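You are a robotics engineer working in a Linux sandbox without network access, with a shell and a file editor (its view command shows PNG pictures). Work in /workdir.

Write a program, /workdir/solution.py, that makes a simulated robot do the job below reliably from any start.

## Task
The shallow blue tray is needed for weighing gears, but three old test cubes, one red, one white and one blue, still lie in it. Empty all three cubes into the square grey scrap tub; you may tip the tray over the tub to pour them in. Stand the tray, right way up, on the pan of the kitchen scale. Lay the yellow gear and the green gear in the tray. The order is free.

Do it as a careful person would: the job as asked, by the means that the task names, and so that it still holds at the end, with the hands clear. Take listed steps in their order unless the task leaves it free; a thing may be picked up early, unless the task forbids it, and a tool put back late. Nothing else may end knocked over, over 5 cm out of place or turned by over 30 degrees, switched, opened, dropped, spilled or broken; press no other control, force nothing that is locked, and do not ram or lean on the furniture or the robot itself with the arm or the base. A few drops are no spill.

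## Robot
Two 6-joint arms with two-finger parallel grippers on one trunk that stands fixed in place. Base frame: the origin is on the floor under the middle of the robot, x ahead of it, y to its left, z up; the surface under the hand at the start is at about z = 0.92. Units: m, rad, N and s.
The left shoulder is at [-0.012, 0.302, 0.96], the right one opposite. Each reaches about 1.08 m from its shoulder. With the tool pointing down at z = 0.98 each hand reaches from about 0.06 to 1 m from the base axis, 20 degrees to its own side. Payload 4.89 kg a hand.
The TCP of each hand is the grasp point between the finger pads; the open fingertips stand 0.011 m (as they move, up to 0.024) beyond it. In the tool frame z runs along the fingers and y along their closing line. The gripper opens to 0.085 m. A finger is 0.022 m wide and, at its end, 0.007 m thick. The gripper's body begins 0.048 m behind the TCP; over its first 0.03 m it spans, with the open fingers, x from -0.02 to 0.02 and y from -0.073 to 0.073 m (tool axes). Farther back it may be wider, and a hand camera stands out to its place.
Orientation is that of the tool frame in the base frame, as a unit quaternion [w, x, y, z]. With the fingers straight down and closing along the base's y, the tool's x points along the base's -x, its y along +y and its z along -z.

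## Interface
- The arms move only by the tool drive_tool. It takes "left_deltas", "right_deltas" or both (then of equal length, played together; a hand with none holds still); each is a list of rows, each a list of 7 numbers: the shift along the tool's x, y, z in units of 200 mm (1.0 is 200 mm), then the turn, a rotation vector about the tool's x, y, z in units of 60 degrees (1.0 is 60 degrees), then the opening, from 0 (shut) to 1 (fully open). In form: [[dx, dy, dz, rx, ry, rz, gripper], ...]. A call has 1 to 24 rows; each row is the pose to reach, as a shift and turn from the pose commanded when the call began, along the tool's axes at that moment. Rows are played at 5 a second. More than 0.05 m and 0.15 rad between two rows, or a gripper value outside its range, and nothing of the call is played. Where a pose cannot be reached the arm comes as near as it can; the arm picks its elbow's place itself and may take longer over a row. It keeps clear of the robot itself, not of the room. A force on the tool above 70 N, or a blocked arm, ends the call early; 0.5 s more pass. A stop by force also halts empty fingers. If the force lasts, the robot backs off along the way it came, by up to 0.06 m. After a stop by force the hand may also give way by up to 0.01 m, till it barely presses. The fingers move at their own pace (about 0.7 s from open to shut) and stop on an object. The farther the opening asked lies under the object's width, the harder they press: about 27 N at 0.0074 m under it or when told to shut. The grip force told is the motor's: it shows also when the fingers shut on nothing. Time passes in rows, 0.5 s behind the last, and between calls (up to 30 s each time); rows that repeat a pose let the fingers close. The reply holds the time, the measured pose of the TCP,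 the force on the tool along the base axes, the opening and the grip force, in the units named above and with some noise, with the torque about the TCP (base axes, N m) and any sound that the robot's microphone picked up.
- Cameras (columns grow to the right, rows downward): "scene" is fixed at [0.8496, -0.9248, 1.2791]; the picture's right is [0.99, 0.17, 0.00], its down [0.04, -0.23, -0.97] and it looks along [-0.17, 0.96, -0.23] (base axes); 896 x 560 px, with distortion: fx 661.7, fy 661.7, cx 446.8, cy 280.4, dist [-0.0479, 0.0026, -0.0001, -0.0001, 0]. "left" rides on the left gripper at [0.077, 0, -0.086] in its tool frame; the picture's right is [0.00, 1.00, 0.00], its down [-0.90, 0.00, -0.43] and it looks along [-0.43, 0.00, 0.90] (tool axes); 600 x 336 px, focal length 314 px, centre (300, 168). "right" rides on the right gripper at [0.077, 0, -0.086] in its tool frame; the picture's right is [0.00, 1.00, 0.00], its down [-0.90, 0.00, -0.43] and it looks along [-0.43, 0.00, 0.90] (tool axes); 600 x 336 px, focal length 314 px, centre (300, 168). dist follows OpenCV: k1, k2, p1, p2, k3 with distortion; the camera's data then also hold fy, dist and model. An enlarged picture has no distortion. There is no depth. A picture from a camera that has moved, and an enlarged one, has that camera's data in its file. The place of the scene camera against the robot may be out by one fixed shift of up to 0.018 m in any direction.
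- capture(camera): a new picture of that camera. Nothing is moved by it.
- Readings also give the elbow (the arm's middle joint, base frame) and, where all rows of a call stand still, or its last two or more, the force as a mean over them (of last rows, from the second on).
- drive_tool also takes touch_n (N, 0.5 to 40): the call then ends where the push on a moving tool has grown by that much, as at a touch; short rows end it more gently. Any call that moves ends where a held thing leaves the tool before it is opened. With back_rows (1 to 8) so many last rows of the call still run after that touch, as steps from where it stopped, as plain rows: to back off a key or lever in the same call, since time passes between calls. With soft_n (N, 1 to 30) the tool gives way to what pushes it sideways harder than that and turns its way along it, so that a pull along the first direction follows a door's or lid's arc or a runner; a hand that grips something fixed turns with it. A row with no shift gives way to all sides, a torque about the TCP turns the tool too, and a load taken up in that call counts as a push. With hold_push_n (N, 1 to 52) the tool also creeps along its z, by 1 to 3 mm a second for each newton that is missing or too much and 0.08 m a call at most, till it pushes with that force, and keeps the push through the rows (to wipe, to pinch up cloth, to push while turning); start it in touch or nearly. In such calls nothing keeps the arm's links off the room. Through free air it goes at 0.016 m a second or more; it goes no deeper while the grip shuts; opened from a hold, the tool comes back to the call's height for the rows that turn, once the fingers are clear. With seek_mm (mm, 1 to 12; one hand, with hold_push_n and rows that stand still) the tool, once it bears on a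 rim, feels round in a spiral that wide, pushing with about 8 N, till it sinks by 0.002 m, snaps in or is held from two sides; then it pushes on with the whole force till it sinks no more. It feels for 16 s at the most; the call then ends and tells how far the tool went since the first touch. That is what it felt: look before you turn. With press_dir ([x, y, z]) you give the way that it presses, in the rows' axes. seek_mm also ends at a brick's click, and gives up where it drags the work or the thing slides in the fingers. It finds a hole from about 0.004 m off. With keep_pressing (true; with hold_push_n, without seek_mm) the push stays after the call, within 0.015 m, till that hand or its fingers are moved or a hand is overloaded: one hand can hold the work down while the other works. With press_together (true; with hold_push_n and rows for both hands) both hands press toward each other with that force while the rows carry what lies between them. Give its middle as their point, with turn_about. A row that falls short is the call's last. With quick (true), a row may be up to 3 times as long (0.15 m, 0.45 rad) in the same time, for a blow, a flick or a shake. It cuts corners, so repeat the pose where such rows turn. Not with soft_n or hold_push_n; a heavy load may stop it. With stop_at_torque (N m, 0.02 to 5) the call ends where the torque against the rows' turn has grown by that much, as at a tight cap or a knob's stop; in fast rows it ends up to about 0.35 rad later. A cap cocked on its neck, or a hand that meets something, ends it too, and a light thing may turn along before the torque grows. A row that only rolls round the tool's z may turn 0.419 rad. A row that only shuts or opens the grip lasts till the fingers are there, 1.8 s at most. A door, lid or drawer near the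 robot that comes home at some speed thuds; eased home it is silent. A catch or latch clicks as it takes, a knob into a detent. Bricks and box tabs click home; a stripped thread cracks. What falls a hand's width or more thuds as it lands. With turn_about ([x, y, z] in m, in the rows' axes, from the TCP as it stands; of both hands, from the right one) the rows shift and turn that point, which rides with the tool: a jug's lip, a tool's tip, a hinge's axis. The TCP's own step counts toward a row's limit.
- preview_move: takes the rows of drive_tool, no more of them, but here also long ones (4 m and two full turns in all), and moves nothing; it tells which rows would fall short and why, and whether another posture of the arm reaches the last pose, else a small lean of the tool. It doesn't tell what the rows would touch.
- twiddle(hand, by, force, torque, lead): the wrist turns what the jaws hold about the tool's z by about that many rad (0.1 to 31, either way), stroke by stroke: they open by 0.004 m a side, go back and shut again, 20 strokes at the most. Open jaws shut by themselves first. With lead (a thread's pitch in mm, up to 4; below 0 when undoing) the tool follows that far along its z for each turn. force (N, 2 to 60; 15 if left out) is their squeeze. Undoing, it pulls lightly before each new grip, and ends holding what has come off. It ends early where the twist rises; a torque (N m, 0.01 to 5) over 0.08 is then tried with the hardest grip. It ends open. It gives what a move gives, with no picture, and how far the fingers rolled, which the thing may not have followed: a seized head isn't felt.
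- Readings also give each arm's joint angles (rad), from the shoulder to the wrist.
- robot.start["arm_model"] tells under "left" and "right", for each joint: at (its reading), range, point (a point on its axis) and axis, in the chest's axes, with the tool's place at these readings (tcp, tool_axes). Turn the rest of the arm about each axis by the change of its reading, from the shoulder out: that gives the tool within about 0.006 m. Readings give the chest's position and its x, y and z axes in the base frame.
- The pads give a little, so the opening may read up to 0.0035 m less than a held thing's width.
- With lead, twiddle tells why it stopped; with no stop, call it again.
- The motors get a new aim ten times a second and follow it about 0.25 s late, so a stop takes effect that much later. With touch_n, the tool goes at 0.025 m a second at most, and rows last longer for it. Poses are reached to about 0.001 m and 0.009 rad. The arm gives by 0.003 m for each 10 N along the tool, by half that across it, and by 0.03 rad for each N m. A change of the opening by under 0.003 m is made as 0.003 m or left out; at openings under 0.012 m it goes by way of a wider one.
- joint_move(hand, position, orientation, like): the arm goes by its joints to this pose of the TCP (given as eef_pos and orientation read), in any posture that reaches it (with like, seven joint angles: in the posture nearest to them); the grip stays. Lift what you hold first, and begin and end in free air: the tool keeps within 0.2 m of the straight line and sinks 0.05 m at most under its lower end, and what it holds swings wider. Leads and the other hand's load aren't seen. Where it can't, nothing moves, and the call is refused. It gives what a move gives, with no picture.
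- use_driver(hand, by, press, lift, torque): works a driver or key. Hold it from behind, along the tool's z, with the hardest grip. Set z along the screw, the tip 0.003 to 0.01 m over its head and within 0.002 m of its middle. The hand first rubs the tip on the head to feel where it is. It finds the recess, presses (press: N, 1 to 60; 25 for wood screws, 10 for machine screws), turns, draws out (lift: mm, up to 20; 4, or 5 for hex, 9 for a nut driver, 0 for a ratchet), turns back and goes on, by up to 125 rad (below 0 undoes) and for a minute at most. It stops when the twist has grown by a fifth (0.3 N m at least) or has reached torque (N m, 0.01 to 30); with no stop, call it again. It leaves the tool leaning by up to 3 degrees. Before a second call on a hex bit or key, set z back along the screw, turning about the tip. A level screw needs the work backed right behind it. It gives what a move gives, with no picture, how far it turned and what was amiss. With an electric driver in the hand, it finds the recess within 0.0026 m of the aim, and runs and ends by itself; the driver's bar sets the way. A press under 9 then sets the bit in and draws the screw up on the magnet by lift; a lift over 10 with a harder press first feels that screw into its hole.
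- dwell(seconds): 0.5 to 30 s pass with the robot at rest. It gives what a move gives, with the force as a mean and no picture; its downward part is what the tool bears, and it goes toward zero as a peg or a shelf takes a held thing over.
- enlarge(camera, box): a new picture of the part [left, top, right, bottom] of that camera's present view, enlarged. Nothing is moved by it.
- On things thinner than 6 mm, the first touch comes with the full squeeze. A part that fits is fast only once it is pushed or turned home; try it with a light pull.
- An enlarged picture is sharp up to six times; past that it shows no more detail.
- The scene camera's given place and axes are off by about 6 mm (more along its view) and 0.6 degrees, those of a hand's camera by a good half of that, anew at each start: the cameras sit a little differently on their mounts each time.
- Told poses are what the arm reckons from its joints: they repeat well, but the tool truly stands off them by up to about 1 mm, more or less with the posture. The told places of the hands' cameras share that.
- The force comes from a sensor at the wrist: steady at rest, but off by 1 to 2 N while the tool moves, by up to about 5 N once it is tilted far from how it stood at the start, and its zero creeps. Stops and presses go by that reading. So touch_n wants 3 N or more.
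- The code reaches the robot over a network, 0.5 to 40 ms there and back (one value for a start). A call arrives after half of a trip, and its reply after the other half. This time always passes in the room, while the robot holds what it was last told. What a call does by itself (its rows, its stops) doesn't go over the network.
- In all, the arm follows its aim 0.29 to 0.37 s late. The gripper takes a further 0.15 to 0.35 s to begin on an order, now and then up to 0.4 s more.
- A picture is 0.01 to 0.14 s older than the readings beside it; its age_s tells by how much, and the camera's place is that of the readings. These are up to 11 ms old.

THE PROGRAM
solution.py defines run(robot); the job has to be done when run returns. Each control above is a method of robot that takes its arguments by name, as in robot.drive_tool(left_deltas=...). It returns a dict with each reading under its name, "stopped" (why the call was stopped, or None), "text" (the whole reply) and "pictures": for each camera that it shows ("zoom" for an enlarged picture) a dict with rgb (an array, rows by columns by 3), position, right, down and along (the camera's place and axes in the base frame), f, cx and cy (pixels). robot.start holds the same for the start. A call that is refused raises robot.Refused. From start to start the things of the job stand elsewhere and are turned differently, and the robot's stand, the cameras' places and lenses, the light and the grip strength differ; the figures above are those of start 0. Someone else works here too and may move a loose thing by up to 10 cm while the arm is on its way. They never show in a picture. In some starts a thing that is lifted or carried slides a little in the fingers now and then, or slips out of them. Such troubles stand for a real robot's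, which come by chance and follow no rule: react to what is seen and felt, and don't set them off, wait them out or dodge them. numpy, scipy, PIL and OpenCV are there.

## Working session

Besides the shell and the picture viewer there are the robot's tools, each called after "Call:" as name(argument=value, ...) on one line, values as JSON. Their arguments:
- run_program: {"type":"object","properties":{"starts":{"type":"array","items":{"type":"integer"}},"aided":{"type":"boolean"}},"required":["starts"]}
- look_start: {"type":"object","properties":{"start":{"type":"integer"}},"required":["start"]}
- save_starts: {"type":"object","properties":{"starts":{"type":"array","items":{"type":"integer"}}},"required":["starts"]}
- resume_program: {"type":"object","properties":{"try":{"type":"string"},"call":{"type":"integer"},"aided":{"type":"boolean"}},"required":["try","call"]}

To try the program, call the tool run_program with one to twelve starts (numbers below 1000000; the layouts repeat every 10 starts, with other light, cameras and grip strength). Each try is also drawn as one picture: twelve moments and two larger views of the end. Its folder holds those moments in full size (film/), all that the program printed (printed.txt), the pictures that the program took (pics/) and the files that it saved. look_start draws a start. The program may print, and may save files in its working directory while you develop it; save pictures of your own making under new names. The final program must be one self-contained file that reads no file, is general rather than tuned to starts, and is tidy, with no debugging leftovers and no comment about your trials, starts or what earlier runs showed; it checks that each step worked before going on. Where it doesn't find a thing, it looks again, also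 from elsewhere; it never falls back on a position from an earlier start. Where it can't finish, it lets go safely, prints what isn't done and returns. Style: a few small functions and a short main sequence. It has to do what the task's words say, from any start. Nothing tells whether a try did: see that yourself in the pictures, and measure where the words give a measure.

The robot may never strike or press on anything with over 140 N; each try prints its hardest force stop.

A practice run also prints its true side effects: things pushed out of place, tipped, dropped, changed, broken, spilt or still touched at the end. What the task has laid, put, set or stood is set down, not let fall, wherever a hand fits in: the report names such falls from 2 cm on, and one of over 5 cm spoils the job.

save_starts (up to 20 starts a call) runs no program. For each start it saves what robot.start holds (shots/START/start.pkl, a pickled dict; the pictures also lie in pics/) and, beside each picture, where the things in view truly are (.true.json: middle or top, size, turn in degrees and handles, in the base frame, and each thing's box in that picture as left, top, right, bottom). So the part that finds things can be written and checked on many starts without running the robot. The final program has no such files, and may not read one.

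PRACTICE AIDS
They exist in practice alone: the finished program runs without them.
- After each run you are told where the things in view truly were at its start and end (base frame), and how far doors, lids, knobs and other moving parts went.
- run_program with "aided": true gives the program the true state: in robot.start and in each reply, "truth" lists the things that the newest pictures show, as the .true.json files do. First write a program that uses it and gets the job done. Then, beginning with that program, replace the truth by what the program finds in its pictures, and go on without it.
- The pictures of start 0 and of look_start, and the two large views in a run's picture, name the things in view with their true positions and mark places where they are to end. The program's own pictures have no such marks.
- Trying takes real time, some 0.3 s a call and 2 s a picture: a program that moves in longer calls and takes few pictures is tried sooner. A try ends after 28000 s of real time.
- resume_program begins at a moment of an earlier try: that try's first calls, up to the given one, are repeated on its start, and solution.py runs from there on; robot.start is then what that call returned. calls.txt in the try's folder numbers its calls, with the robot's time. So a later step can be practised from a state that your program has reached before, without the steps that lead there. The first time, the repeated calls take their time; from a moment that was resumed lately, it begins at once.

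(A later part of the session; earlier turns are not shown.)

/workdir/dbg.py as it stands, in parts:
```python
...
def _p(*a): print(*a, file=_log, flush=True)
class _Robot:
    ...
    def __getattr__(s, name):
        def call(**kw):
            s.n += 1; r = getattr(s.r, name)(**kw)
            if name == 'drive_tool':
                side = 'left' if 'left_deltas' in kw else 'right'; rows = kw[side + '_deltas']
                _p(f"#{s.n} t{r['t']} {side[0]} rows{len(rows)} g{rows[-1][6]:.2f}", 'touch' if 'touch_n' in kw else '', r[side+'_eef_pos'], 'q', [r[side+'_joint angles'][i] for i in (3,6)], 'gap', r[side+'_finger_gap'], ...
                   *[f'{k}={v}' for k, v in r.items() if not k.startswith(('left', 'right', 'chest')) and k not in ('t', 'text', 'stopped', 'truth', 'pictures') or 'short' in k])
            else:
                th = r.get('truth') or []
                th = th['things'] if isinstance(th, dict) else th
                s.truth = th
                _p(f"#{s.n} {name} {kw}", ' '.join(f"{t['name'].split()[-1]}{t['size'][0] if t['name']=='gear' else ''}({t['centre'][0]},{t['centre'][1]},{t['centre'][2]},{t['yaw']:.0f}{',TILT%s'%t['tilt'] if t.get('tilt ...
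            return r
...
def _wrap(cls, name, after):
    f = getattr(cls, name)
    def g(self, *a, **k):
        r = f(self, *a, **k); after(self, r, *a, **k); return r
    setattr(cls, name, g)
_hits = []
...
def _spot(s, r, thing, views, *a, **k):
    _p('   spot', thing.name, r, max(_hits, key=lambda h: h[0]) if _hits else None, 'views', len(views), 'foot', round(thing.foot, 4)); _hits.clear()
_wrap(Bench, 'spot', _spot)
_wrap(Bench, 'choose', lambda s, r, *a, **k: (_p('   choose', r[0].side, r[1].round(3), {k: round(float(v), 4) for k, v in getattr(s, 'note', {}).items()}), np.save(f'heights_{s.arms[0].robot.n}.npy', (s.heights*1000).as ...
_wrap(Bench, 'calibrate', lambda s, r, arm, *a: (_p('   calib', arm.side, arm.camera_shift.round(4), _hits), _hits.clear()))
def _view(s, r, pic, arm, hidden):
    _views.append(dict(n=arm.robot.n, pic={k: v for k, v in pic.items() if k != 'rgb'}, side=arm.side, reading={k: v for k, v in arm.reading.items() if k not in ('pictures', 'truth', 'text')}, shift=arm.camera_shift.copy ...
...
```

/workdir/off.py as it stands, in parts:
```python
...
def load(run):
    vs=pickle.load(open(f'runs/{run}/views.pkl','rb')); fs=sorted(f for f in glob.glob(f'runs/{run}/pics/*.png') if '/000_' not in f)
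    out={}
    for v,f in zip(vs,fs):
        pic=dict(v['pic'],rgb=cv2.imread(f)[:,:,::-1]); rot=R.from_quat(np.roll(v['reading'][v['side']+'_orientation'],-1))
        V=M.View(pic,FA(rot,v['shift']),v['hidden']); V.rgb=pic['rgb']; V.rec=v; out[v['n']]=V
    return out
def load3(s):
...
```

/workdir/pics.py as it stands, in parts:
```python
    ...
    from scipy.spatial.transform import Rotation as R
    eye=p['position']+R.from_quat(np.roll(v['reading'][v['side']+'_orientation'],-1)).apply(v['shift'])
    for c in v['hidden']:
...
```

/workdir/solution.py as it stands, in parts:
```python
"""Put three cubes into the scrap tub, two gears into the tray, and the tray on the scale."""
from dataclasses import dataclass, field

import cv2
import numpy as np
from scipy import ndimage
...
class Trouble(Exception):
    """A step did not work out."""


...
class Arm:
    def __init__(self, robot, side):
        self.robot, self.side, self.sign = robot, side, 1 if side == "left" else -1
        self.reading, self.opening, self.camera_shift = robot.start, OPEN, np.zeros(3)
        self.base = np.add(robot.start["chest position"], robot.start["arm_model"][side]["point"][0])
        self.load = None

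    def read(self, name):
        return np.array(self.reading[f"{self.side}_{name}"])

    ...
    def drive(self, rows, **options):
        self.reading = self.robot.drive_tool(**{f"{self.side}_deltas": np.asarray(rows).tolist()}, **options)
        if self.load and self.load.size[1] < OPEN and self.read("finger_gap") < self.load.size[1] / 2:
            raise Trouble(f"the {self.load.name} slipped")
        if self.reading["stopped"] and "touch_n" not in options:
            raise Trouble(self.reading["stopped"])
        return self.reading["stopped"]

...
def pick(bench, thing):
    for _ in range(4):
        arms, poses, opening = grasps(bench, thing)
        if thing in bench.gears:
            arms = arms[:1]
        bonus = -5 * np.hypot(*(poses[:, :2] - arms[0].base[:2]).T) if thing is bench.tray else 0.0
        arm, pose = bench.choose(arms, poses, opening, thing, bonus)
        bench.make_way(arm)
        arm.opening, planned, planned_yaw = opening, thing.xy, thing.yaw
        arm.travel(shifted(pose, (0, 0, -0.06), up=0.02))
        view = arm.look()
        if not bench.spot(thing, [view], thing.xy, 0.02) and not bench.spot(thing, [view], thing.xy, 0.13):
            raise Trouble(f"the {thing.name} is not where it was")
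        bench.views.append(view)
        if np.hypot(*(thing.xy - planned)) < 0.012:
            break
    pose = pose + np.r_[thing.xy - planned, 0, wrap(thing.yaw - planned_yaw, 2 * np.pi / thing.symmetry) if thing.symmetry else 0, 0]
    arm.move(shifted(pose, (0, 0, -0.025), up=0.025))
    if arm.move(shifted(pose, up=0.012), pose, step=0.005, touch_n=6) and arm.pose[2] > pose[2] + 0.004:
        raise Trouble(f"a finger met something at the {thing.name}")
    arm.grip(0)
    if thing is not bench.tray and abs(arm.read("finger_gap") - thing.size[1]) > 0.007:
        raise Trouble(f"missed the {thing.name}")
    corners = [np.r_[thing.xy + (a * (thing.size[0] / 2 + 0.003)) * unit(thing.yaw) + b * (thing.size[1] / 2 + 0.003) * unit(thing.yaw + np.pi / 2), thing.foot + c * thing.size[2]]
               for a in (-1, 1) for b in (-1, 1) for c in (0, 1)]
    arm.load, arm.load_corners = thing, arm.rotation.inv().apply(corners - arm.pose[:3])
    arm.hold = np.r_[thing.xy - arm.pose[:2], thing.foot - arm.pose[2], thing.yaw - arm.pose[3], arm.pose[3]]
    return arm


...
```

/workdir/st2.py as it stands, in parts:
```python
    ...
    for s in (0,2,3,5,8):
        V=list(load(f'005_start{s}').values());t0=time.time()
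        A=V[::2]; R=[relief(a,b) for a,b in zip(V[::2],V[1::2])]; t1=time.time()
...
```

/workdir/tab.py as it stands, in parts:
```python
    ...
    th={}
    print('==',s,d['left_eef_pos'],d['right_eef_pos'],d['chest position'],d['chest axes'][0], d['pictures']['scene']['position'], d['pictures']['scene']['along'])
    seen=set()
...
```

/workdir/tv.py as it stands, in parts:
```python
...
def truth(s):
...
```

```bash
cd /workdir; cat > main.py <<'E'
"""Put three cubes into the scrap tub, two gears into the tray, and the tray on the scale.

A pose is (x, y, z, yaw, tilt) of a TCP. At yaw 0 and tilt 0 the fingers point down and close
along y; tilt leans them about their closing line, which so stays level.
"""
from dataclasses import dataclass

import cv2
import numpy as np
from scipy import ndimage
from scipy.spatial.transform import Rotation

TABLE = 0.92
CRUISE = 1.10
OPEN = 0.085
ROUNDS = 10
GRID_ORIGIN, GRID_STEP, GRID_SHAPE = np.array([0.2, -0.6]), 0.004, (265, 300)
LAYERS = np.arange(0.002, 0.16, GRID_STEP)
PARK = {"left": (0.35, 0.52, 1.25, 0, 0), "right": (0.35, -0.52, 1.25, 0, 0)}
SURVEY = {
    "right": [(0.48, -0.2, 1.25, 0, -0.25), (0.7, -0.42, 1.22, 1.2, 0),
              (0.78, -0.3, 1.2, 0.3, 0.2), (0.74, -0.1, 1.2, 0, 0.1)],
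    "left": [(0.48, 0.18, 1.25, 0, -0.2), (0.68, 0.25, 1.25, 0, -0.1), (0.78, 0.1, 1.18, -1, 0.1)],
}
# Tests on hue, chroma and lightness, all taken relative to the wood of the bench.
COLOURS = {
    "wood": lambda h, c, l: (abs(h + 72) < 12) & (abs(c - 0.34) < 0.15) & (l > -1.5),
    "yellow": lambda h, c, l: (abs(h + 86) < 14) & (c > 0.5),
    "green": lambda h, c, l: (abs(h + 150) < 28) & (c > 0.22) & (l > -2.2),
    "red": lambda h, c, l: (abs(h + 3) < 23) & (c > 0.35),
    "blue": lambda h, c, l: (abs(h - 112) < 19) & (c > 0.33),
    "azure": lambda h, c, l: (h > 100) & (c > 0.17),
    "white": lambda h, c, l: (c < 0.15) & (l > -0.45),
    "grey": lambda h, c, l: (c < 0.15) | (c < 0.3) & (l < -1.6),
    "steel": lambda h, c, l: ((c < 0.17) | (abs(h + 40) < 21) & (c < 0.36)) & (l > -1.25),
}


class Trouble(Exception):
    """A step did not work out."""


@dataclass(eq=False)
class Thing:
    """A flat thing whose outline is a rectangle with rounded corners."""
    name: str
    colours: tuple
    size: tuple
    corner: float
    symmetry: int  # how often the outline repeats in a turn; 0 if it is round
    pinch: float = 0.0  # width between the fingers
    floor: float = 0.0  # height at which it bears other things
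    xy: np.ndarray = None
    yaw: float = 0.0
    foot: float = TABLE

    def outside(self, dx, dy, yaw):
        """Signed distance to the outline, for offsets from the middle."""
        c, s = unit(yaw)
        u = np.abs(c * dx + s * dy) - self.size[0] / 2 + self.corner
        v = np.abs(c * dy - s * dx) - self.size[1] / 2 + self.corner
        inner = np.minimum(np.maximum(u, v), 0)
        return np.hypot(np.maximum(u, 0), np.maximum(v, 0)) + inner - self.corner

    def distance(self, x, y):
        return self.outside(x - self.xy[0], y - self.xy[1], self.yaw)

    def points(self):
        """Points that fill the thing's foot and top, with a small margin."""
        u, v = np.mgrid[-1:1:13j, -1:1:13j].reshape(2, -1) * (np.c_[self.size[:2]].T / 2 + 0.003)
        xy = self.xy + turned(np.c_[u, v][self.outside(u, v, 0) < 0.005], self.yaw)
        return np.array([(*point, self.foot + z) for point in xy for z in (0, self.size[2])])


def wrap(angle, period=2 * np.pi):
    return (angle + period / 2) % period - period / 2


def unit(angle):
    return np.stack([np.cos(angle), np.sin(angle)], -1)


def turned(xy, angle):
    return xy[..., :1] * unit(angle) + xy[..., 1:2] * unit(angle + np.pi / 2)


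def axes(poses):
    poses = np.asarray(poses, float)
    return Rotation.from_euler("ZY", np.stack([poses[..., 3], np.pi - poses[..., 4]], -1))


def shifted(poses, along=(0, 0, 0), up=0.0):
    """Poses moved along the tool's axes and upward."""
    poses = np.array(poses, float)
    poses[..., :3] += axes(poses).apply(along) + (0, 0, up)
    return poses


def placed(points, poses):
    """Where points of the tool frame are at each of the poses."""
    return poses[:, None, :3] + np.einsum("nij,pj->npi", axes(poses).as_matrix(), points[:, :3])


def tip_length(gap):
    """How far the fingertips stand beyond the TCP."""
    return np.sqrt(0.0572**2 - (gap / 2 - 0.005) ** 2) - 0.0322


def hand_balls(gap):
    """Balls (x, y, z, radius) in the tool frame that fill the fingers, gripper and camera."""
    tip = tip_length(gap)
    balls = [(0, 0, z, 0.044) for z in (-0.1, -0.15, -0.2)]
    balls += [(-0.044, 0, -0.095, 0.028), (0.085, 0, -0.098, 0.026)]
    for side in (-1, 1):
        balls += [(x, side * (gap / 2 + r), tip - back, r + 0.0005) for x in (-0.007, 0.007)
                  for back, r in ((0.004, 0.004), (0.016, 0.006), (0.03, 0.007))]
        balls += [(0, side * (gap / 2 + 0.016), tip - 0.048, 0.017),
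                  (0, side * (0.046 + 0.12 * gap), -0.065, 0.02), (0, side * 0.025, -0.06, 0.022)]
    return np.array(balls)


def finger_hulls(gap):
    """Corners, in the tool frame, of the parts of the fingers that the hand's camera sees."""
    parts = (((0.002, -0.003, 0.009), (-0.036, -0.003, 0.016)),
             ((-0.034, -0.006, 0.02), (-0.07, -0.02, 0.045)))
    return [[(x, side * (gap / 2 + y), tip_length(gap) + z)
             for z, *ys in part for y in ys for x in (-0.014, 0.014)]
            for side in (-1, 1) for part in parts]


class View:
    """A picture from a hand's camera."""

    def __init__(self, picture, arm, hidden):
        self.arm, self.turn, self.told_eye = arm, arm.rotation, np.array(picture["position"])
        self.focal, self.rgb = picture["f"], cv2.GaussianBlur(picture["rgb"], (0, 0), 0.8)
        lens = np.array([[self.focal, 0, picture["cx"]], [0, self.focal, picture["cy"]], [0, 0, 1]])
        self.matrix = lens @ np.array([picture["right"], picture["down"], picture["along"]])
        red, light, blue = np.moveaxis(np.log(self.rgb.astype(np.float32) + 4), 2, 0)
        red, blue = red - light, blue - light
        wood = (red > 0) & (red < 0.3) & (blue < -0.22) & (blue > -0.7) & (light > 4.2)
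        red, blue = red - np.median(red[wood]) + 0.12, blue - np.median(blue[wood]) - 0.28
        self.tones = (np.degrees(np.arctan2(blue, red)), np.hypot(red, blue),
                      light - np.median(light[wood]))
        self.clear = np.ones(light.shape, np.float32)
        for corners in hidden:
            pixels = (corners - self.eye) @ self.matrix.T
            outline = cv2.convexHull((pixels[:, :2] / pixels[:, 2:]).astype(np.int32))
            cv2.fillConvexPoly(self.clear, outline, 0)

    @property
    def eye(self):
        return self.told_eye + self.turn.apply(self.arm.camera_shift)

    def mask(self, *colours):
        """1 where one of the colours shows, -1 where none does, 0 where the view is blocked."""
        shows = np.any([COLOURS[colour](*self.tones) for colour in colours], axis=0)
        return np.where(shows, self.clear, -self.clear)

    def projection(self, origin, z, step):
        """The map from a level grid at height z to the picture."""
        return self.matrix @ np.c_[[0, step, 0], [step, 0, 0], np.r_[origin, z] - self.eye]

    def plan(self, image, origin, z, step, shape):
        return cv2.warpPerspective(image, self.projection(origin, z, step), shape[::-1],
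                                   flags=cv2.INTER_LINEAR | cv2.WARP_INVERSE_MAP)

    def match(self, thing, centre, reach, step, yaws, sight):
        """Best (score, x, y, yaw) for the thing's colour inside its outline and none around it.

        The score falls where less than the share `sight` of the outline is in view.
        """
        band = np.clip(thing.size[1] / 5, 0.004, 0.012)
        half, count = int((np.hypot(*thing.size[:2]) / 2 + band) / step) + 1, int(reach / step)
        origin, mask = np.array(centre) - (count + half) * step, self.mask(*thing.colours)
        top, foot = (self.plan(mask, origin, thing.foot + z, step, (2 * (count + half) + 1,) * 2)
                     for z in (thing.size[2], 0))
        dx, dy = np.mgrid[-half:half + 1, -half:half + 1] * step
        best = (-1, *centre, 0)
        for yaw in yaws:
            distance, score = thing.outside(dx, dy, yaw), 0
            inside = np.clip(0.5 - distance / step, 0, 1) * (distance > -0.012)
            around = np.clip(0.5 + distance / step, 0, 1) * (distance < band)
            for image, kernel in ((top, inside), (-np.minimum(top, foot), around)):
                kernel = (kernel / kernel.sum()).astype(np.float32)
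                seen = cv2.matchTemplate(np.abs(image), kernel, cv2.TM_CCORR)
                score += cv2.matchTemplate(image, kernel, cv2.TM_CCORR) / np.maximum(seen, sight) / 2
            cell = np.unravel_index(score.argmax(), score.shape)
            best = max(best, (score[cell], *(origin + (np.array(cell) + half) * step), yaw))
        return np.array(best)

    def detect(self, thing, centre, reach, sight=0.85):
        yaws = np.arange(0, 2 * np.pi / thing.symmetry, 0.13) if thing.symmetry else [0]
        step = 0.002 if thing.size[1] < 0.06 else 0.004
        _, x, y, yaw = self.match(thing, centre, reach, step, yaws, sight)
        yaws = yaw + np.radians(np.arange(-6, 7) if thing.symmetry else [0])
        return self.match(thing, (x, y), 0.006, 0.0007, yaws, sight)

    def relief(self, beside):
        """Height above the bench of what each pixel shows, from a second view to the right."""
        to_bench = np.linalg.inv(self.projection((0, 0), TABLE, 1))
        warp = np.linalg.inv(beside.projection((0, 0), TABLE, 1) @ to_bench)
        rgb, clear = (cv2.warpPerspective(image, warp, self.clear.shape[::-1])
                      for image in (beside.rgb, beside.clear))
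        matcher = cv2.StereoSGBM_create(-8, 64, 5, 1200, 7500, 1, 31, 8, 60, 1, cv2.STEREO_SGBM_MODE_HH)
        pair = [cv2.copyMakeBorder(image, 0, 0, 64, 8, cv2.BORDER_REPLICATE) for image in (self.rgb, rgb)]
        parallax = matcher.compute(*pair)[:, 64:-8] / 16
        v, u = np.indices(parallax.shape)
        partner = np.clip(u - parallax, 0, u.max()).astype(int)
        valid, wood = (parallax > -8) & (self.clear * clear[v, partner] > 0.99), self.mask("wood") > 0
        parallax -= np.median(parallax[valid & wood])
        depth = 1 / (np.dstack([u, v, np.ones_like(u)]) @ to_bench[2])
        ratio = parallax * depth / (self.focal * np.linalg.norm(beside.eye - self.eye))
        height = (self.eye[2] - TABLE) * ratio / (1 + ratio)
        height = np.where(wood & (height < 0.025), 0, np.maximum(height, 0.008))
        return np.where(valid, height, np.nan)


class Arm:
    """One arm with its gripper, its camera and the thing that it holds."""

    def __init__(self, robot, side):
        self.robot, self.side, self.sign = robot, side, 1 if side == "left" else -1
        self.base = np.add(robot.start["chest position"], robot.start["arm_model"][side]["point"][0])
        self.reading, self.opening, self.camera_shift = robot.start, OPEN, np.zeros(3)
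        self.load = self.load_points = self.taken_at = None

    def read(self, name):
        return np.array(self.reading[f"{self.side}_{name}"])

    @property
    def rotation(self):
        return Rotation.from_quat(np.roll(self.read("orientation"), -1))

    @property
    def pose(self):
        """The present pose, with its yaw counted through whole turns of the wrist."""
        _, y, z = self.rotation.as_matrix().T
        joints = self.read("joint angles")
        rough = self.sign * (joints[6] - joints[0])
        yaw = rough + wrap(np.arctan2(-y[0], y[1]) - rough)
        return np.r_[self.read("eef_pos"), yaw, np.arctan2(z[:2] @ unit(yaw), -z[2])]

    def posture(self, poses):
        """How far the poses lie beyond the stretched arm, and the wrist's roll in them."""
        x, _, z = np.moveaxis(axes(poses).as_matrix(), 2, 0)
        wrist = poses[:, :3] - 0.242 * z - self.base
        offset = np.arcsin(np.minimum(1, 0.134 / np.hypot(wrist[:, 0], wrist[:, 1])))
        heading = np.arctan2(wrist[:, 1], wrist[:, 0]) + self.sign * offset
        normal = np.c_[unit(heading + np.pi / 2), 0 * heading]
        link = np.cross(z, normal)
        link /= np.linalg.norm(link, axis=1, keepdims=True)
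        excess = np.linalg.norm(wrist - 0.1 * link + self.sign * 0.134 * normal, axis=1) - 0.808
        roll = np.arctan2(np.sum(np.cross(link, x) * z, 1), -np.sum(x * link, 1))
        return excess, poses[:, 3] - heading + wrap(roll - poses[:, 3] + heading)

    def ease(self, poses):
        """How comfortable the poses are: 0 at best, minus infinity out of reach."""
        excess, roll = self.posture(shifted(poses, up=0.03))
        ease = -0.05 * np.abs(roll) - 0.3 * np.exp(excess / 0.03)
        return np.where((excess < -0.003) & (np.abs(roll) < 2.95), ease, -np.inf)

    def drive(self, rows, **options):
        try:
            self.reading = self.robot.drive_tool(**{f"{self.side}_deltas": rows.tolist()}, **options)
        except self.robot.Refused as refusal:
            raise Trouble(refusal) from refusal
        if self.load and self.read("finger_gap") < 0.45 * self.load.pinch:
            lost, self.load = self.load, None
            lost.xy = self.pose[:2]
            raise Trouble(f"the {lost.name} slipped out of the fingers")
        if self.reading["stopped"] and "touch_n" not in options:
            raise Trouble(self.reading["stopped"])

    def move(self, *goals, step=0.03, **options):
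        """Go through the goals, drawing in where they are out of reach; tell if a touch ended it."""
        path = [self.pose]
        for goal in goals:
            change = np.subtract(goal, path[-1])
            count = int(max(np.linalg.norm(change[:3]) / step, np.hypot(*change[3:]) / 0.11)) + 1
            path += list(np.linspace(path[-1], goal, count + 1)[1:])
        path = np.array(path[1:])
        for _ in range(5):
            inward = self.base[:2] - path[:, :2]
            path[:, :2] += inward * (np.maximum(self.posture(path)[0], 0) / np.hypot(*inward.T))[:, None]
        for first in range(0, len(path), 24):
            part, inverse = path[first:first + 24], self.rotation.inv()
            self.drive(np.c_[inverse.apply(part[:, :3] - self.pose[:3]) / 0.2,
                             (inverse * axes(part)).as_rotvec() / (np.pi / 3),
                             np.full(len(part), self.opening / OPEN)], **options)
            if self.reading["stopped"]:
                return True
            if np.linalg.norm(self.pose[:3] - part[-1, :3]) > 0.015:
                raise Trouble(f"the {self.side} arm fell short")
        return False

    def travel(self, goal, height=CRUISE, step=0.04):
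        """Go up to the height, across, and down to the goal."""
        ends = np.array([self.pose, goal])
        ends[:, 2] = np.maximum(ends[:, 2], height)
        self.move(*ends, goal, step=step)

    def grip(self, opening):
        self.opening = opening
        self.drive(np.array([[0, 0, 0, 0, 0, 0, opening / OPEN]] * 3))

    def look(self):
        hidden = finger_hulls(float(self.read("finger_gap"))) + ([self.load_points] if self.load else [])
        picture = self.robot.capture(camera=self.side)["pictures"][self.side]
        return View(picture, self, [self.pose[:3] + self.rotation.apply(hull) for hull in hidden])

    def calibrate(self, thing):
        """Find how the camera sits on its mount by looking at a thing from opposite sides."""
        for _ in range(3):
            hits = []
            for yaw in np.array([1, -1]) * np.copysign(np.pi / 2, self.pose[3]):
                self.travel([*(thing.xy - 0.02 * unit(yaw)), thing.foot + thing.size[2] + 0.14, yaw, 0])
                hits.append(self.look().detect(thing, thing.xy, 0.05, sight=0.6))
            error = (hits[1][1:3] - hits[0][1:3]) / 2
            if min(hits[0][0], hits[1][0]) > 0.6 and np.hypot(*error) < 0.012:
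                self.camera_shift = self.camera_shift - self.rotation.inv().apply(np.r_[error, 0])
                if np.hypot(*error) < 0.002:
                    return


class Bench:
    """The arms, the things of the job and a height map of everything else."""

    def __init__(self, robot):
        self.arms = [Arm(robot, side) for side in SURVEY]
        self.scale = Thing("scale", ("steel", "azure"), (0.22, 0.17, 0.018), 0.02, 2, floor=0.018)
        self.tray = Thing("tray", ("azure",), (0.17, 0.12, 0.03), 0.012, 2, pinch=0.003, floor=0.004)
        self.tub = Thing("tub", ("grey",), (0.09, 0.09, 0.06), 0.012, 4, floor=0.016)
        self.gears = [Thing(f"{colour} gear", (colour,), (width, width, 0.008), width / 2, 0, width + 0.001)
                      for colour, width in (("yellow", 0.05), ("green", 0.042))]
        self.cubes = [Thing(f"{colour} cube", (colour,), (0.02, 0.02, 0.02), 0, 4, 0.02)
                      for colour in ("red", "white", "blue")]
        self.things = [self.scale, self.tray, self.tub, *self.gears, *self.cubes]
        self.binned, self.missing, self.clutter = {}, list(self.things), None

    def make_way(self, arm=None):
        for other in self.arms:
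            if other is not arm and np.linalg.norm(other.pose - PARK[other.side]) > 0.05:
                other.travel(PARK[other.side])

    def survey(self, swing):
        """Look over the bench with both hands, turned by `swing`; return pairs of views."""
        pairs = []
        for arm in self.arms:
            self.make_way(arm)
            arm.opening = OPEN
            for pose in np.add(SURVEY[arm.side], (0, 0, 0, swing, 0)):
                arm.travel(shifted(pose, (0, -0.02, 0)))
                view = arm.look()
                arm.move(shifted(arm.pose, (0, 0.04, 0)))
                pairs.append((view, arm.look()))
        return pairs

    def spot(self, thing, views, centre, reach, sight=0.85):
        """Update the thing's place if one of the views shows it."""
        hits = [view.detect(thing, centre, reach, sight) for view in views]
        if thing in self.cubes:
            hits = [hit for hit in hits if self.tub.distance(*hit[1:3]) > 0]
        score, x, y, yaw = max(hits, key=lambda hit: hit[0], default=(0, 0, 0, 0))
        if score < 0.62:
            return False
        thing.xy, thing.yaw, assumed = np.array([x, y]), yaw, thing.foot
        thing.foot = max([TABLE] + [under.foot + under.floor for under in self.things[:2]
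                                    if under.size > thing.size and under.distance(x, y) < 0])
        return abs(thing.foot - assumed) < 0.001 or self.spot(thing, views, thing.xy, 0.02, sight)

    def find_things(self, views):
        self.missing = [thing for thing in self.things if thing not in self.binned]
        for thing in list(self.missing):
            if thing not in self.cubes:
                found = self.spot(thing, views, (0.72, 0), 0.5)
            else:
                found = self.spot(thing, views, self.tray.xy, 0.08)
                if not found and thing.xy is not None:
                    found = self.spot(thing, views, thing.xy, 0.15)
                    if not found and self.tub.distance(*thing.xy) < 0.03:
                        self.binned[thing], found = thing.xy - self.tub.xy, True
            if found:
                self.missing.remove(thing)
            elif thing in self.things[:3]:
                raise Trouble(f"the {thing.name} is not in sight")

    def map_clutter(self, pairs):
        """Each pair of views votes on which cells of space lie on a surface and which are free."""
        reliefs = [(view, view.relief(beside)) for view, beside in pairs]
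        self.clutter = np.zeros(GRID_SHAPE)
        for z in LAYERS[1:]:
            votes = sum(view.plan(np.where(np.abs(height - z) < 0.005, 1.0, -1.0 * (height < z)),
                                  GRID_ORIGIN, TABLE + z, GRID_STEP, GRID_SHAPE) for view, height in reliefs)
            self.clutter[votes > 0.5] = z
        for thing, distance in self.footprints():
            self.clutter[distance < 0.006 + thing.size[2] / 5] = 0

    def footprints(self):
        x, y = GRID_ORIGIN[:, None, None] + np.indices(GRID_SHAPE) * GRID_STEP
        return [(thing, thing.distance(x, y)) for thing in self.things
                if thing not in self.missing and thing not in self.binned]

    def heights(self, without):
        """Heights to keep clear of. Thin parts show too low, so all clutter counts as 28 mm or more."""
        heights = np.where(self.clutter > 0, np.maximum(self.clutter, 0.028), 0)
        for thing, distance in self.footprints():
            if thing is not without:
                hollow = (distance < -0.004) & (thing.floor > 0)
                top = thing.foot - TABLE + np.where(hollow, thing.floor, thing.size[2])
                heights = np.maximum(heights, top * (distance < 0.001) * ~(hollow & (thing is self.tray)))
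        return heights

    def room(self, poses, gap, without):
        """How much room the hand has in the poses: 0 at best."""
        free = ndimage.distance_transform_edt(LAYERS > self.heights(without)[..., None]) - 0.5
        balls = hand_balls(gap)
        cells = (placed(balls, poses) - np.r_[GRID_ORIGIN, TABLE + LAYERS[0]]) / GRID_STEP
        space = ndimage.map_coordinates(free, np.moveaxis(cells, 2, 0), order=1, mode="nearest")
        space += np.maximum(cells[..., 2] - len(LAYERS), 0)
        space = np.where(balls[:, 3] > 0.01, np.minimum(space, cells[..., 2]), space)
        return -np.sqrt(np.exp(-(space * GRID_STEP - balls[:, 3]) / 0.005).sum(1))

    def carrying_height(self, arm, goal):
        """The lowest TCP height at which hand and load pass over everything on the way."""
        balls = np.r_[hand_balls(arm.load.pinch), np.pad(arm.load_points, ((0, 0), (0, 1)))]
        points = placed(balls, np.linspace(arm.pose, goal, 40) * (1, 1, 0, 1, 1))
        cells = np.moveaxis((points[..., :2] - GRID_ORIGIN) / GRID_STEP, 2, 0)
        near = ndimage.maximum_filter(self.heights(arm.load), 13)
        ground = TABLE + ndimage.map_coordinates(near, cells, order=0, mode="nearest")
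        return np.max(ground - points[..., 2] + balls[:, 3]) + 0.018

    def pan(self):
        """The middle of the scale's pan, which lies behind the display that faces the robot."""
        lengthwise = unit(self.scale.yaw)
        return self.scale.xy + 0.018 * lengthwise * np.sign(lengthwise @ self.scale.xy)

    def is_done(self, thing):
        if thing in self.cubes or thing in self.missing:
            return thing in self.binned
        if thing in self.gears:
            return self.tray.distance(*thing.xy) < 0.002 - thing.corner
        return np.hypot(*(thing.xy - self.pan())) < 0.015

    def jobs_left(self):
        jobs = [(cube, self.tub) for cube in self.cubes] + [(gear, self.tray) for gear in self.gears]
        return [job for job in jobs + [(self.tray, self.scale)] if not self.is_done(job[0])]


def turns(thing):
    """The yaws at which the fingers close square to the thing's sides."""
    step = 2 * np.pi / thing.symmetry if thing.symmetry else np.radians(10)
    yaws = thing.yaw % step + step * np.arange(-40, 40)
    return yaws[np.abs(yaws) < 4.2]


def plan_grasp(bench, thing, target, opening):
    """The arm and pose that pinch the thing with most room and can reach the target, too."""
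    if thing is bench.tray:
        shifts, tip_height = [(0, -0.0585), (0, 0.0585)], 0.008
    elif thing in bench.cubes:
        shifts, tip_height = [(0, 0), (-0.005, 0), (0.005, 0)], 0.005
    else:
        shifts, tip_height = [(0, 0)], 0.0018
    yaws, tilts = turns(thing), np.arange(-0.75, 0.31, 0.05)
    spots = [(yaw, np.array(shift)) for yaw in yaws for shift in shifts]
    poses = np.array([(*(thing.xy + turned(shift + (0.0125 * np.sin(tilt), 0), yaw)),
                       thing.foot + tip_height + 0.011 * abs(np.sin(tilt)), yaw, tilt)
                      for yaw, shift in spots for tilt in tilts])
    poses = shifted(poses, (0, 0, -tip_length(thing.pinch)))
    off_centre = np.repeat([abs(shift[0]) for _, shift in spots], len(tilts))
    merit = bench.room(poses, opening, thing) - 2 * np.abs(poses[:, 4]) - 100 * off_centre
    values = []
    for arm in bench.arms:
        landing = arm.ease(poses + np.r_[target.xy - thing.xy, target.floor, 0, 0])
        landing = np.tile(landing.reshape(len(spots), -1).max(0), len(spots))
        values.append(merit + arm.ease(poses) + landing - np.hypot(*(arm.pose[:2] - thing.xy))
                      - 2 * (thing is bench.tray) * poses[:, 0])
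    side, best = np.unravel_index(np.argmax(values), np.shape(values))
    if values[side][best] == -np.inf:
        raise Trouble(f"the {thing.name} is out of reach")
    return bench.arms[side], poses[best]


def plan_release(bench, arm, target, opening):
    """The pose that sets the load down at a free spot of the target with most room."""
    thing, taken = arm.load, arm.taken_at
    if target is bench.tub:
        yaws, level = turns(target), 0.026
        spots = target.xy + turned(np.mgrid[-1:1:5j, -1:1:5j].reshape(2, -1).T * 0.02, target.yaw)
        apart = [np.hypot(*(spots - target.xy - spot).T) - 0.022 for spot in bench.binned.values()]
    elif target is bench.tray:
        yaws, level = turns(thing), target.floor
        spots = target.xy + turned(np.mgrid[-0.045:0.045:19j, -0.02:0.02:5j].reshape(2, -1).T, target.yaw)
        others = [gear for gear in bench.gears if gear is not thing and bench.is_done(gear)]
        apart = ([gear.distance(*spots.T) - thing.corner - 0.012 for gear in others]
                 or [np.abs((spots - target.xy) @ unit(target.yaw)) - 0.03])
    else:
        yaws, level = turns(target) + np.pi / 2 + taken[3] - thing.yaw, target.floor
        spots, apart = [bench.pan()], []
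    poses = np.array([(*(spot + turned(taken[:2] - thing.xy, yaw - taken[3])),
                       taken[2] - thing.foot + target.foot + level, yaw, taken[4])
                      for yaw in yaws for spot in spots])
    crowding = np.tile(np.min([np.zeros(len(spots))] + apart, axis=0), len(yaws))
    values = (bench.room(poses, opening, thing) + arm.ease(poses) + 150 * crowding
              - 0.1 * np.abs(poses[:, 3] - arm.pose[3]))
    if values.max() == -np.inf:
        raise Trouble(f"the {target.name} is out of reach")
    return poses[values.argmax()]


def follow(bench, arm, thing, pose):
    """Look at the thing and return the pose corrected to it, or None if it has been moved."""
    xy, yaw, view = thing.xy, thing.yaw, arm.look()
    if not bench.spot(thing, [view], xy, 0.012, sight=0.3):
        arm.move(shifted(arm.pose, (0, 0, -0.04), up=0.1))
        if not bench.spot(thing, [arm.look()], xy, 0.12, sight=0.7):
            raise Trouble(f"the {thing.name} is not where it was")
        return None
    turn = wrap(thing.yaw - yaw, 2 * np.pi / thing.symmetry) if thing.symmetry else 0
    if np.hypot(*(thing.xy - xy)) > 0.01 or abs(turn) > 0.2:
        return None
    return np.r_[thing.xy + turned(pose[:2] - xy, turn), pose[2], pose[3] + turn, pose[4]]


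def approach(bench, thing, target):
    """Bring an open hand close over the thing, looking twice on the way down."""
    opening = thing.pinch + (0.026 if thing is bench.tray else 0.018)
    for _ in range(5):
        arm, pose = plan_grasp(bench, thing, target, opening)
        bench.make_way(arm)
        arm.opening = opening
        arm.travel(shifted(pose, (0, 0, -0.06), up=0.02))
        pose = follow(bench, arm, thing, pose)
        if pose is not None:
            arm.move(shifted(pose, (0, 0, -0.015), up=0.025))
            pose = follow(bench, arm, thing, pose)
        if pose is not None:
            return arm, pose
    raise Trouble(f"the {thing.name} shows at a new place each time")


def pick(bench, thing, target):
    arm, pose = approach(bench, thing, target)
    arm.move(shifted(pose, up=0.028))
    if arm.move(pose, step=0.003, touch_n=6):
        if arm.pose[2] > pose[2] + 0.005:
            raise Trouble(f"a finger met something at the {thing.name}")
        arm.move(shifted(arm.pose, up=0.003))
    arm.grip(0)
    if not 0.6 * thing.pinch < arm.read("finger_gap") < thing.pinch + 0.005:
        raise Trouble(f"the fingers missed the {thing.name}")
    arm.load, arm.taken_at = thing, arm.pose
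    arm.load_points = arm.rotation.inv().apply(thing.points() - arm.pose[:3])
    return arm


def carry(bench, arm, pose):
    """Bring the load over the pose, no higher than the way needs."""
    height = max(bench.carrying_height(arm, pose), pose[2] + 0.02)
    if arm.pose[2] < height:
        arm.move(np.r_[arm.pose[:2], height, arm.pose[3:]], step=0.012)
    arm.travel(np.r_[pose[:2], height, pose[3:]], height, step=0.025)


def lower(arm, pose, press):
    """Go down over the pose and on by `press` or until the load touches."""
    arm.move(np.r_[pose[:2], arm.pose[2], pose[3:]])
    arm.move(shifted(pose, up=0.012), step=0.005, touch_n=5)
    if arm.pose[2] > pose[2] + 0.02:
        raise Trouble(f"the {arm.load.name} met something on its way down")
    arm.move(shifted(pose, up=-press), step=0.0015, touch_n=4)


def release_opening(thing):
    return max(thing.pinch + 0.01, 0.022)


def let_go(arm):
    """Open a little and rise."""
    opening = release_opening(arm.load) if arm.load else min(arm.read("finger_gap") + 0.012, OPEN)
    arm.load = None
    arm.grip(opening)
    arm.move(shifted(arm.pose, up=0.04), shifted(arm.pose, (0, 0, -0.04), up=0.08), step=0.02)


def place(bench, arm, target):
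    thing = arm.load
    for _ in range(4):
        pose = plan_release(bench, arm, target, release_opening(thing))
        carry(bench, arm, pose)
        pose = follow(bench, arm, target, pose)
        if pose is not None:
            break
    else:
        raise Trouble(f"the {target.name} shows at a new place each time")
    lower(arm, pose, press=0 if target is bench.tub else 0.005)
    thing.xy = pose[:2] + turned(thing.xy - arm.taken_at[:2], pose[3] - arm.taken_at[3])
    let_go(arm)


def confirm(bench, arm, thing, target):
    """Look whether the thing has arrived."""
    arm.grip(OPEN)
    views, released_at = [arm.look()], thing.xy
    bench.spot(target, views, target.xy, 0.012, sight=0.4)
    if thing in bench.cubes:
        if target.distance(*released_at) < 0 and not bench.spot(thing, views, target.xy, 0.07):
            bench.binned[thing] = released_at - target.xy
    elif not bench.spot(thing, views, released_at, 0.04, sight=0.4):
        raise Trouble(f"the {thing.name} is not where it was set down")
    if not bench.is_done(thing):
        raise Trouble(f"the {thing.name} has not arrived at the {target.name}")


def recover(bench):
    """Set back what a hand still holds and raise both hands."""
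    for arm in bench.arms:
        if arm.load:
            carry(bench, arm, arm.taken_at)
            lower(arm, arm.taken_at, press=0.003)
        if arm.pose[2] < CRUISE:
            let_go(arm)


def take_stock(bench, round_number):
    """Survey the bench, from other sides in each round, and calibrate the cameras once."""
    pairs = bench.survey(swing=0.4 * ((round_number + 1) % 3 - 1))
    views = [view for view, _ in pairs]
    bench.find_things(views)
    if bench.clutter is None:
        for arm, thing in ((bench.arms[1], bench.tub), (bench.arms[0], bench.tray)):
            bench.make_way(arm)
            arm.calibrate(thing)
        bench.find_things(views)
    bench.map_clutter(pairs)


def run(robot):
    bench = Bench(robot)
    for round_number in range(ROUNDS):
        try:
            recover(bench)
            take_stock(bench, round_number)
            if not bench.jobs_left():
                break
            for thing, target in bench.jobs_left():
                if thing in bench.missing:
                    raise Trouble(f"the {thing.name} is not in sight")
                arm = pick(bench, thing, target)
                place(bench, arm, target)
                confirm(bench, arm, thing, target)
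        except Trouble as trouble:
            print(f"Looking again: {trouble}")
    recover(bench)
    bench.make_way()
    for thing, target in bench.jobs_left():
        print(f"Not done: the {thing.name} is not at the {target.name}.")
E
cat > t3.py <<'E'
from off import *
from tv import truth
import time
class Rb:
    start={'chest position':[0,0,.96],'arm_model':{s:{'point':[[0.06,y,0]]} for s,y in(('left',.42),('right',-.42))}}
key={'scale':'scale','tray':'tray','tub':'tub','yellow gear':'yellow','green gear':'green','red cube':'red','white cube':'white','blue cube':'blue'}
sets=[(s,load3(s)) for s in (0,1,2,3,4,5,6,7,8,9,11,16)]+[(s,list(load(f'005_start{s}').values())[::2]) for s in (0,2,3,5,8)]
for s,V in sets:
    B=M.Bench(Rb()); T=truth(s); line=f'{s:2d} '
    for th in B.things:
        c,r=((.72,0),.5) if th not in B.cubes else (T['tray'][:2],.15)
        if th in B.cubes: th.foot=.924
        H=np.array([v.detect(th,c,r) for v in V]); err=H[:,1:3]-T[key[th.name]][:2]; good=np.hypot(*err.T)<.015
        i=H[:,0].argmax()
        line+=f'|{th.name[:3]} {H[i,0]:.2f} n{(H[good,0]>.62).sum()} ({err[i,0]*1e3:.0f},{err[i,1]*1e3:.0f}) f{H[~good,0].max(initial=0):.2f}'.replace('0.','.')
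    print(line,flush=True)
E
time python t3.py
cat > t4.py <<'E'
from off import *
class Rb:
    start={'chest position':[0,0,.96],'arm_model':{s:{'point':[[0.06,y,0]]} for s,y in(('left',.42),('right',-.42))}}
V=load('004_start0'); B=M.Bench(Rb())
for n,th,xy in [(36,B.tub,(.503,.004)),(42,B.tub,(.503,.004)),(63,B.tub,(.503,.004)),(78,B.tub,(.499,0)),(84,B.tub,(.499,0)),(122,B.tray,(.541,-.23)),(165,B.tray,(.541,-.23)),(194,B.tray,(.541,-.23)),(211,B.scale,(.79,.2)),(93,B.gears[0],(.875,-.083)),(131,B.gears[1],(1.065,-.214))]:
    h=V[n].detect(th,xy,.012,.3)
    off=[V[n].detect(th,np.add(xy,.045*M.unit(a)),.012,.3)[0] for a in np.arange(8)*np.pi/4]
    print(n,th.name,h[0].round(2),((h[1:3]-xy)*1e3).round(0),np.round(off,2))
E
python t4.py
```

```text
 0 |sca .98 n3 (-5,-3) f.49|tra .97 n3 (-5,3) f.27|tub .99 n3 (-6,-0) f.67|yel .98 n4 (-5,-10) f.42|gre .93 n2 (-11,5) f.67|red .98 n4 (-6,-2) f.40|whi 1.00 n3 (-6,1) f.42|blu .99 n3 (-6,1) f.40
 1 |sca .94 n2 (5,-2) f.45|tra .97 n4 (-3,-5) f.27|tub .96 n2 (5,-5) f.75|yel .98 n2 (-1,-6) f.30|gre .52 n0 (43,-468) f.52|red .98 n3 (8,-6) f.44|whi .98 n3 (4,-4) f.72|blu .97 n4 (0,-11) f.40
 2 |sca .84 n3 (1,-4) f.52|tra .98 n4 (5,1) f.27|tub .99 n3 (3,3) f.62|yel .95 n2 (4,-8) f.38|gre .96 n2 (-2,0) f.52|red .99 n3 (5,2) f.43|whi 1.00 n3 (-9,-9) f.42|blu .96 n4 (-10,-10) f.40
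 3 |sca .82 n2 (-5,-4) f.49|tra .68 n2 (-5,-3) f.55|tub .98 n1 (-4,-3) f.75|yel .98 n3 (-7,4) f.33|gre .95 n4 (-6,-0) f.30|red .97 n3 (-4,-4) f.35|whi .98 n2 (0,-4) f.38|blu .77 n2 (-2,-5) f.38
 4 |sca .88 n2 (3,2) f.51|tra .97 n4 (4,1) f.27|tub .95 n1 (3,-1) f.70|yel .99 n4 (2,-3) f.29|gre .95 n2 (-6,1) f.65|red .99 n3 (-1,1) f.43|whi 1.00 n3 (2,-4) f.43|blu .98 n4 (-0,-2) f.40
 5 |sca .87 n2 (-4,-1) f.53|tra .90 n3 (11,-13) f.90|tub .95 n1 (-3,-3) f.69|yel .99 n2 (-8,6) f.32|gre .92 n3 (-5,-5) f.29|red .98 n4 (-0,-4) f.39|whi 1.00 n3 (-1,6) f.44|blu .97 n4 (9,-7) f.39
 6 |sca .91 n3 (2,-3) f.52|tra .97 n4 (2,1) f.27|tub .91 n1 (0,-4) f.67|yel .99 n3 (2,-4) f.29|gre .88 n2 (-2,-1) f.65|red .99 n3 (3,2) f.44|whi 1.00 n3 (1,1) f.44|blu .96 n3 (2,-4) f.40
 7 |sca .85 n2 (-5,-4) f.50|tra .96 n3 (2,-6) f.40|tub .96 n1 (-4,-3) f.71|yel .99 n2 (-12,2) f.28|gre .97 n4 (-8,-0) f.45|red .97 n4 (-0,1) f.40|whi 1.00 n3 (-5,6) f.43|blu .98 n4 (-0,-2) f.40
 8 |sca .92 n3 (-1,0) f.48|tra .99 n3 (-1,-1) f.45|tub .93 n3 (-2,1) f.70|yel .97 n2 (2,-4) f.30|gre .98 n4 (-3,1) f.34|red .98 n4 (-1,2) f.40|whi 1.00 n3 (-2,0) f.43|blu .99 n3 (-4,1) f.41
 9 |sca .92 n2 (-1,-2) f.49|tra .98 n4 (1,-6) f.39|tub .93 n1 (0,-2) f.73|yel .99 n4 (-4,-1) f.28|gre .98 n2 (-10,-1) f.65|red .99 n4 (-5,-1) f.40|whi 1.00 n3 (-4,2) f.44|blu .99 n4 (-0,-3) f.40
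11 |sca .90 n2 (2,3) f.47|tra .98 n3 (-8,3) f.77|tub .95 n2 (2,4) f.77|yel .97 n1 (-8,4) f.30|gre .52 n0 (33,-465) f.52|red .98 n3 (-6,2) f.43|whi .97 n3 (-6,2) f.71|blu .97 n4 (2,6) f.40
16 |sca .94 n2 (-4,3) f.51|tra .97 n4 (0,6) f.27|tub .88 n1 (-4,2) f.66|yel .98 n3 (1,-1) f.29|gre .95 n3 (0,6) f.48|red .98 n3 (-5,2) f.44|whi 1.00 n3 (-1,2) f.43|blu .96 n4 (2,0) f.40
 0 |sca .98 n1 (-5,-4) f.51|tra .95 n3 (2,-11) f.30|tub .95 n2 (-5,-5) f.71|yel .98 n5 (-4,-6) f.28|gre .96 n3 (-9,4) f.66|red .98 n4 (-5,-2) f.40|whi 1.00 n3 (-6,-1) f.45|blu .98 n3 (-1,-7) f.46
 2 |sca .85 n1 (1,-3) f.51|tra .99 n3 (5,1) f.28|tub .95 n2 (3,3) f.72|yel .95 n3 (9,0) f.38|gre .99 n3 (3,3) f.53|red .99 n3 (-1,-10) f.44|whi 1.00 n3 (-11,-8) f.96|blu .97 n3 (-1,7) f.40
 3 |sca .78 n2 (-5,-3) f.47|tra .97 n2 (-5,-3) f.50|tub .98 n1 (-4,-2) f.72|yel .98 n4 (-5,3) f.28|gre .95 n5 (-5,-8) f.28|red .97 n3 (2,-5) f.35|whi .99 n3 (1,-4) f.35|blu .91 n2 (-6,-6) f.42
 5 |sca .88 n1 (-4,-2) f.58|tra .95 n2 (11,-13) f.95|tub .96 n1 (-4,-4) f.69|yel .99 n3 (-8,7) f.31|gre .94 n4 (-7,7) f.67|red .98 n4 (-4,2) f.40|whi .99 n3 (-4,-1) f.43|blu .98 n3 (9,-7) f.40
 8 |sca .93 n2 (0,0) f.52|tra .99 n2 (-1,-1) f.44|tub .94 n2 (-1,-0) f.71|yel .98 n3 (2,-4) f.30|gre .98 n5 (-3,-1) f.36|red .98 n3 (-2,2) f.45|whi .99 n2 (-2,-0) f.47|blu .99 n2 (-4,1) f.45
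36 tub 0.93 [3. 1.] [0.46 0.42 0.4  0.35 0.35 0.29 0.3  0.42]
42 tub 0.92 [2. 1.] [0.49 0.28 0.45 0.34 0.34 0.27 0.31 0.39]
63 tub 0.93 [-1.  0.] [0.37 0.32 0.51 0.83 0.83 0.6  0.3  0.37]
78 tub 0.74 [1. 2.] [0.22 0.47 0.52 0.73 0.77 0.46 0.46 0.23]
84 tub 0.77 [1. 2.] [0.25 0.31 0.48 0.73 0.79 0.45 0.45 0.2 ]
122 tray 0.9 [3. 2.] [0.47 0.64 0.66 0.22 0.27 0.38 0.46 0.64]
165 tray 0.81 [ 1. -2.] [0.49 0.5  0.29 0.48 0.5  0.31 0.15 0.32]
194 tray 0.93 [-2. -3.] [0.29 0.39 0.45 0.71 0.56 0.41 0.54 0.27]
211 scale 0.79 [ 0. -5.] [0.16 0.19 0.51 0.79 0.67 0.65 0.6  0.31]
93 yellow gear 0.92 [ 0. -2.] [0.06 0.11 0.05 0.11 0.06 0.14 0.08 0.14]
131 green gear 0.87 [ 0. -1.] [0.   0.   0.   0.   0.   0.11 0.4  0.  ]
real	1m41.948s
user	1m41.804s
sys	0m1.025s
```

```bash
cd /workdir; python - <<'E'
s=open('main.py').read()
s=s.replace('''        hits = [view.detect(thing, centre, reach, sight) for view in views]
        if thing in self.cubes:
            hits = [hit for hit in hits if self.tub.distance(*hit[1:3]) > 0]
        score, x, y, yaw = max(hits, key=lambda hit: hit[0], default=(0, 0, 0, 0))
        if score < 0.62:
            return False
''','''        least = 0.62 if thing in self.things[:2] or reach < 0.05 else 0.76
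        hits = []
        for view in views:
            score, x, y, yaw = view.detect(thing, centre, reach, sight)
            if score > least and not (thing in self.cubes and self.tub.distance(x, y) < 0):
                hits.append((score - 0.3 * np.hypot(*(view.eye[:2] - (x, y))), x, y, yaw))
        if not hits:
            return False
        _, x, y, yaw = max(hits)
''')
open('main.py','w').write(s)
d=open('dbg.py').read()
a=d.index("_wrap(Bench, 'choose'"); b=d.index("def _view")
d=d[:a]+'''def _fn(name, after):
    f = globals()[name]
    def g(*a, **k):
        r = f(*a, **k); after(r, *a, **k); return r
    globals()[name] = g
def _rm(bench, pose, gap, thing): return round(float(bench.room(pose[None], gap, thing)[0]), 2)
_fn('plan_grasp', lambda r, bench, thing, target, op: _p('   grasp', thing.name, r[0].side, r[1].round(3), 'room', _rm(bench, r[1], op, thing), 'ease', r[0].ease(r[1][None]).round(2)))
_fn('plan_release', lambda r, bench, arm, target, op: _p('   release', r.round(3), 'room', _rm(bench, r, op, arm.load), 'carry', round(bench.carrying_height(arm, r) - arm.taken_at[2] + arm.load.foot - TABLE, 3)))
_wrap(Bench, 'map_clutter', lambda s, r, *a: np.save(f'heights_{s.arms[0].robot.n}.npy', (s.heights(None)*1000).astype(np.uint8)))
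_wrap(Arm, 'calibrate', lambda s, r, *a: (_p('   calib', s.side, s.camera_shift.round(4), [h[0] for h in _hits]), _hits.clear()))
_wrap(Trouble, '__init__', lambda s, r, *a: _p('   TROUBLE', *a))
'''+d[b:]
d=d.replace("""    _p('   spot', thing.name, r, max(_hits, key=lambda h: h[0]) if _hits else None, 'views', len(views), 'foot', round(thing.foot, 4)); _hits.clear()""",
"""    if not _hits: return
    tr = [t for t in getattr(s.arms[0].robot, 'truth', []) if 'centre' in t and 'size' in t and abs(max(t['size'][:2]) - thing.size[0]) < 0.003 and thing.name.split()[-1] in t['name']]
    err = min([(thing.xy - t['centre'][:2]) * 1e3 for t in tr], key=lambda e: np.hypot(*e)).round(0) if tr and r else ''
    _p('   spot', thing.name, r, round(max(h[0] for h in _hits), 2), thing.xy.round(3) if r else max(_hits, key=lambda h: h[0])[1:3], 'err', err, 'views', len(views), 'foot', round(thing.foot, 3)); _hits.clear()""")
open('dbg.py','w').write(d)
E
cat main.py dbg.py > solution.py; python -c "import solution"; rm -f log.txt
```

```text
(no output)
```

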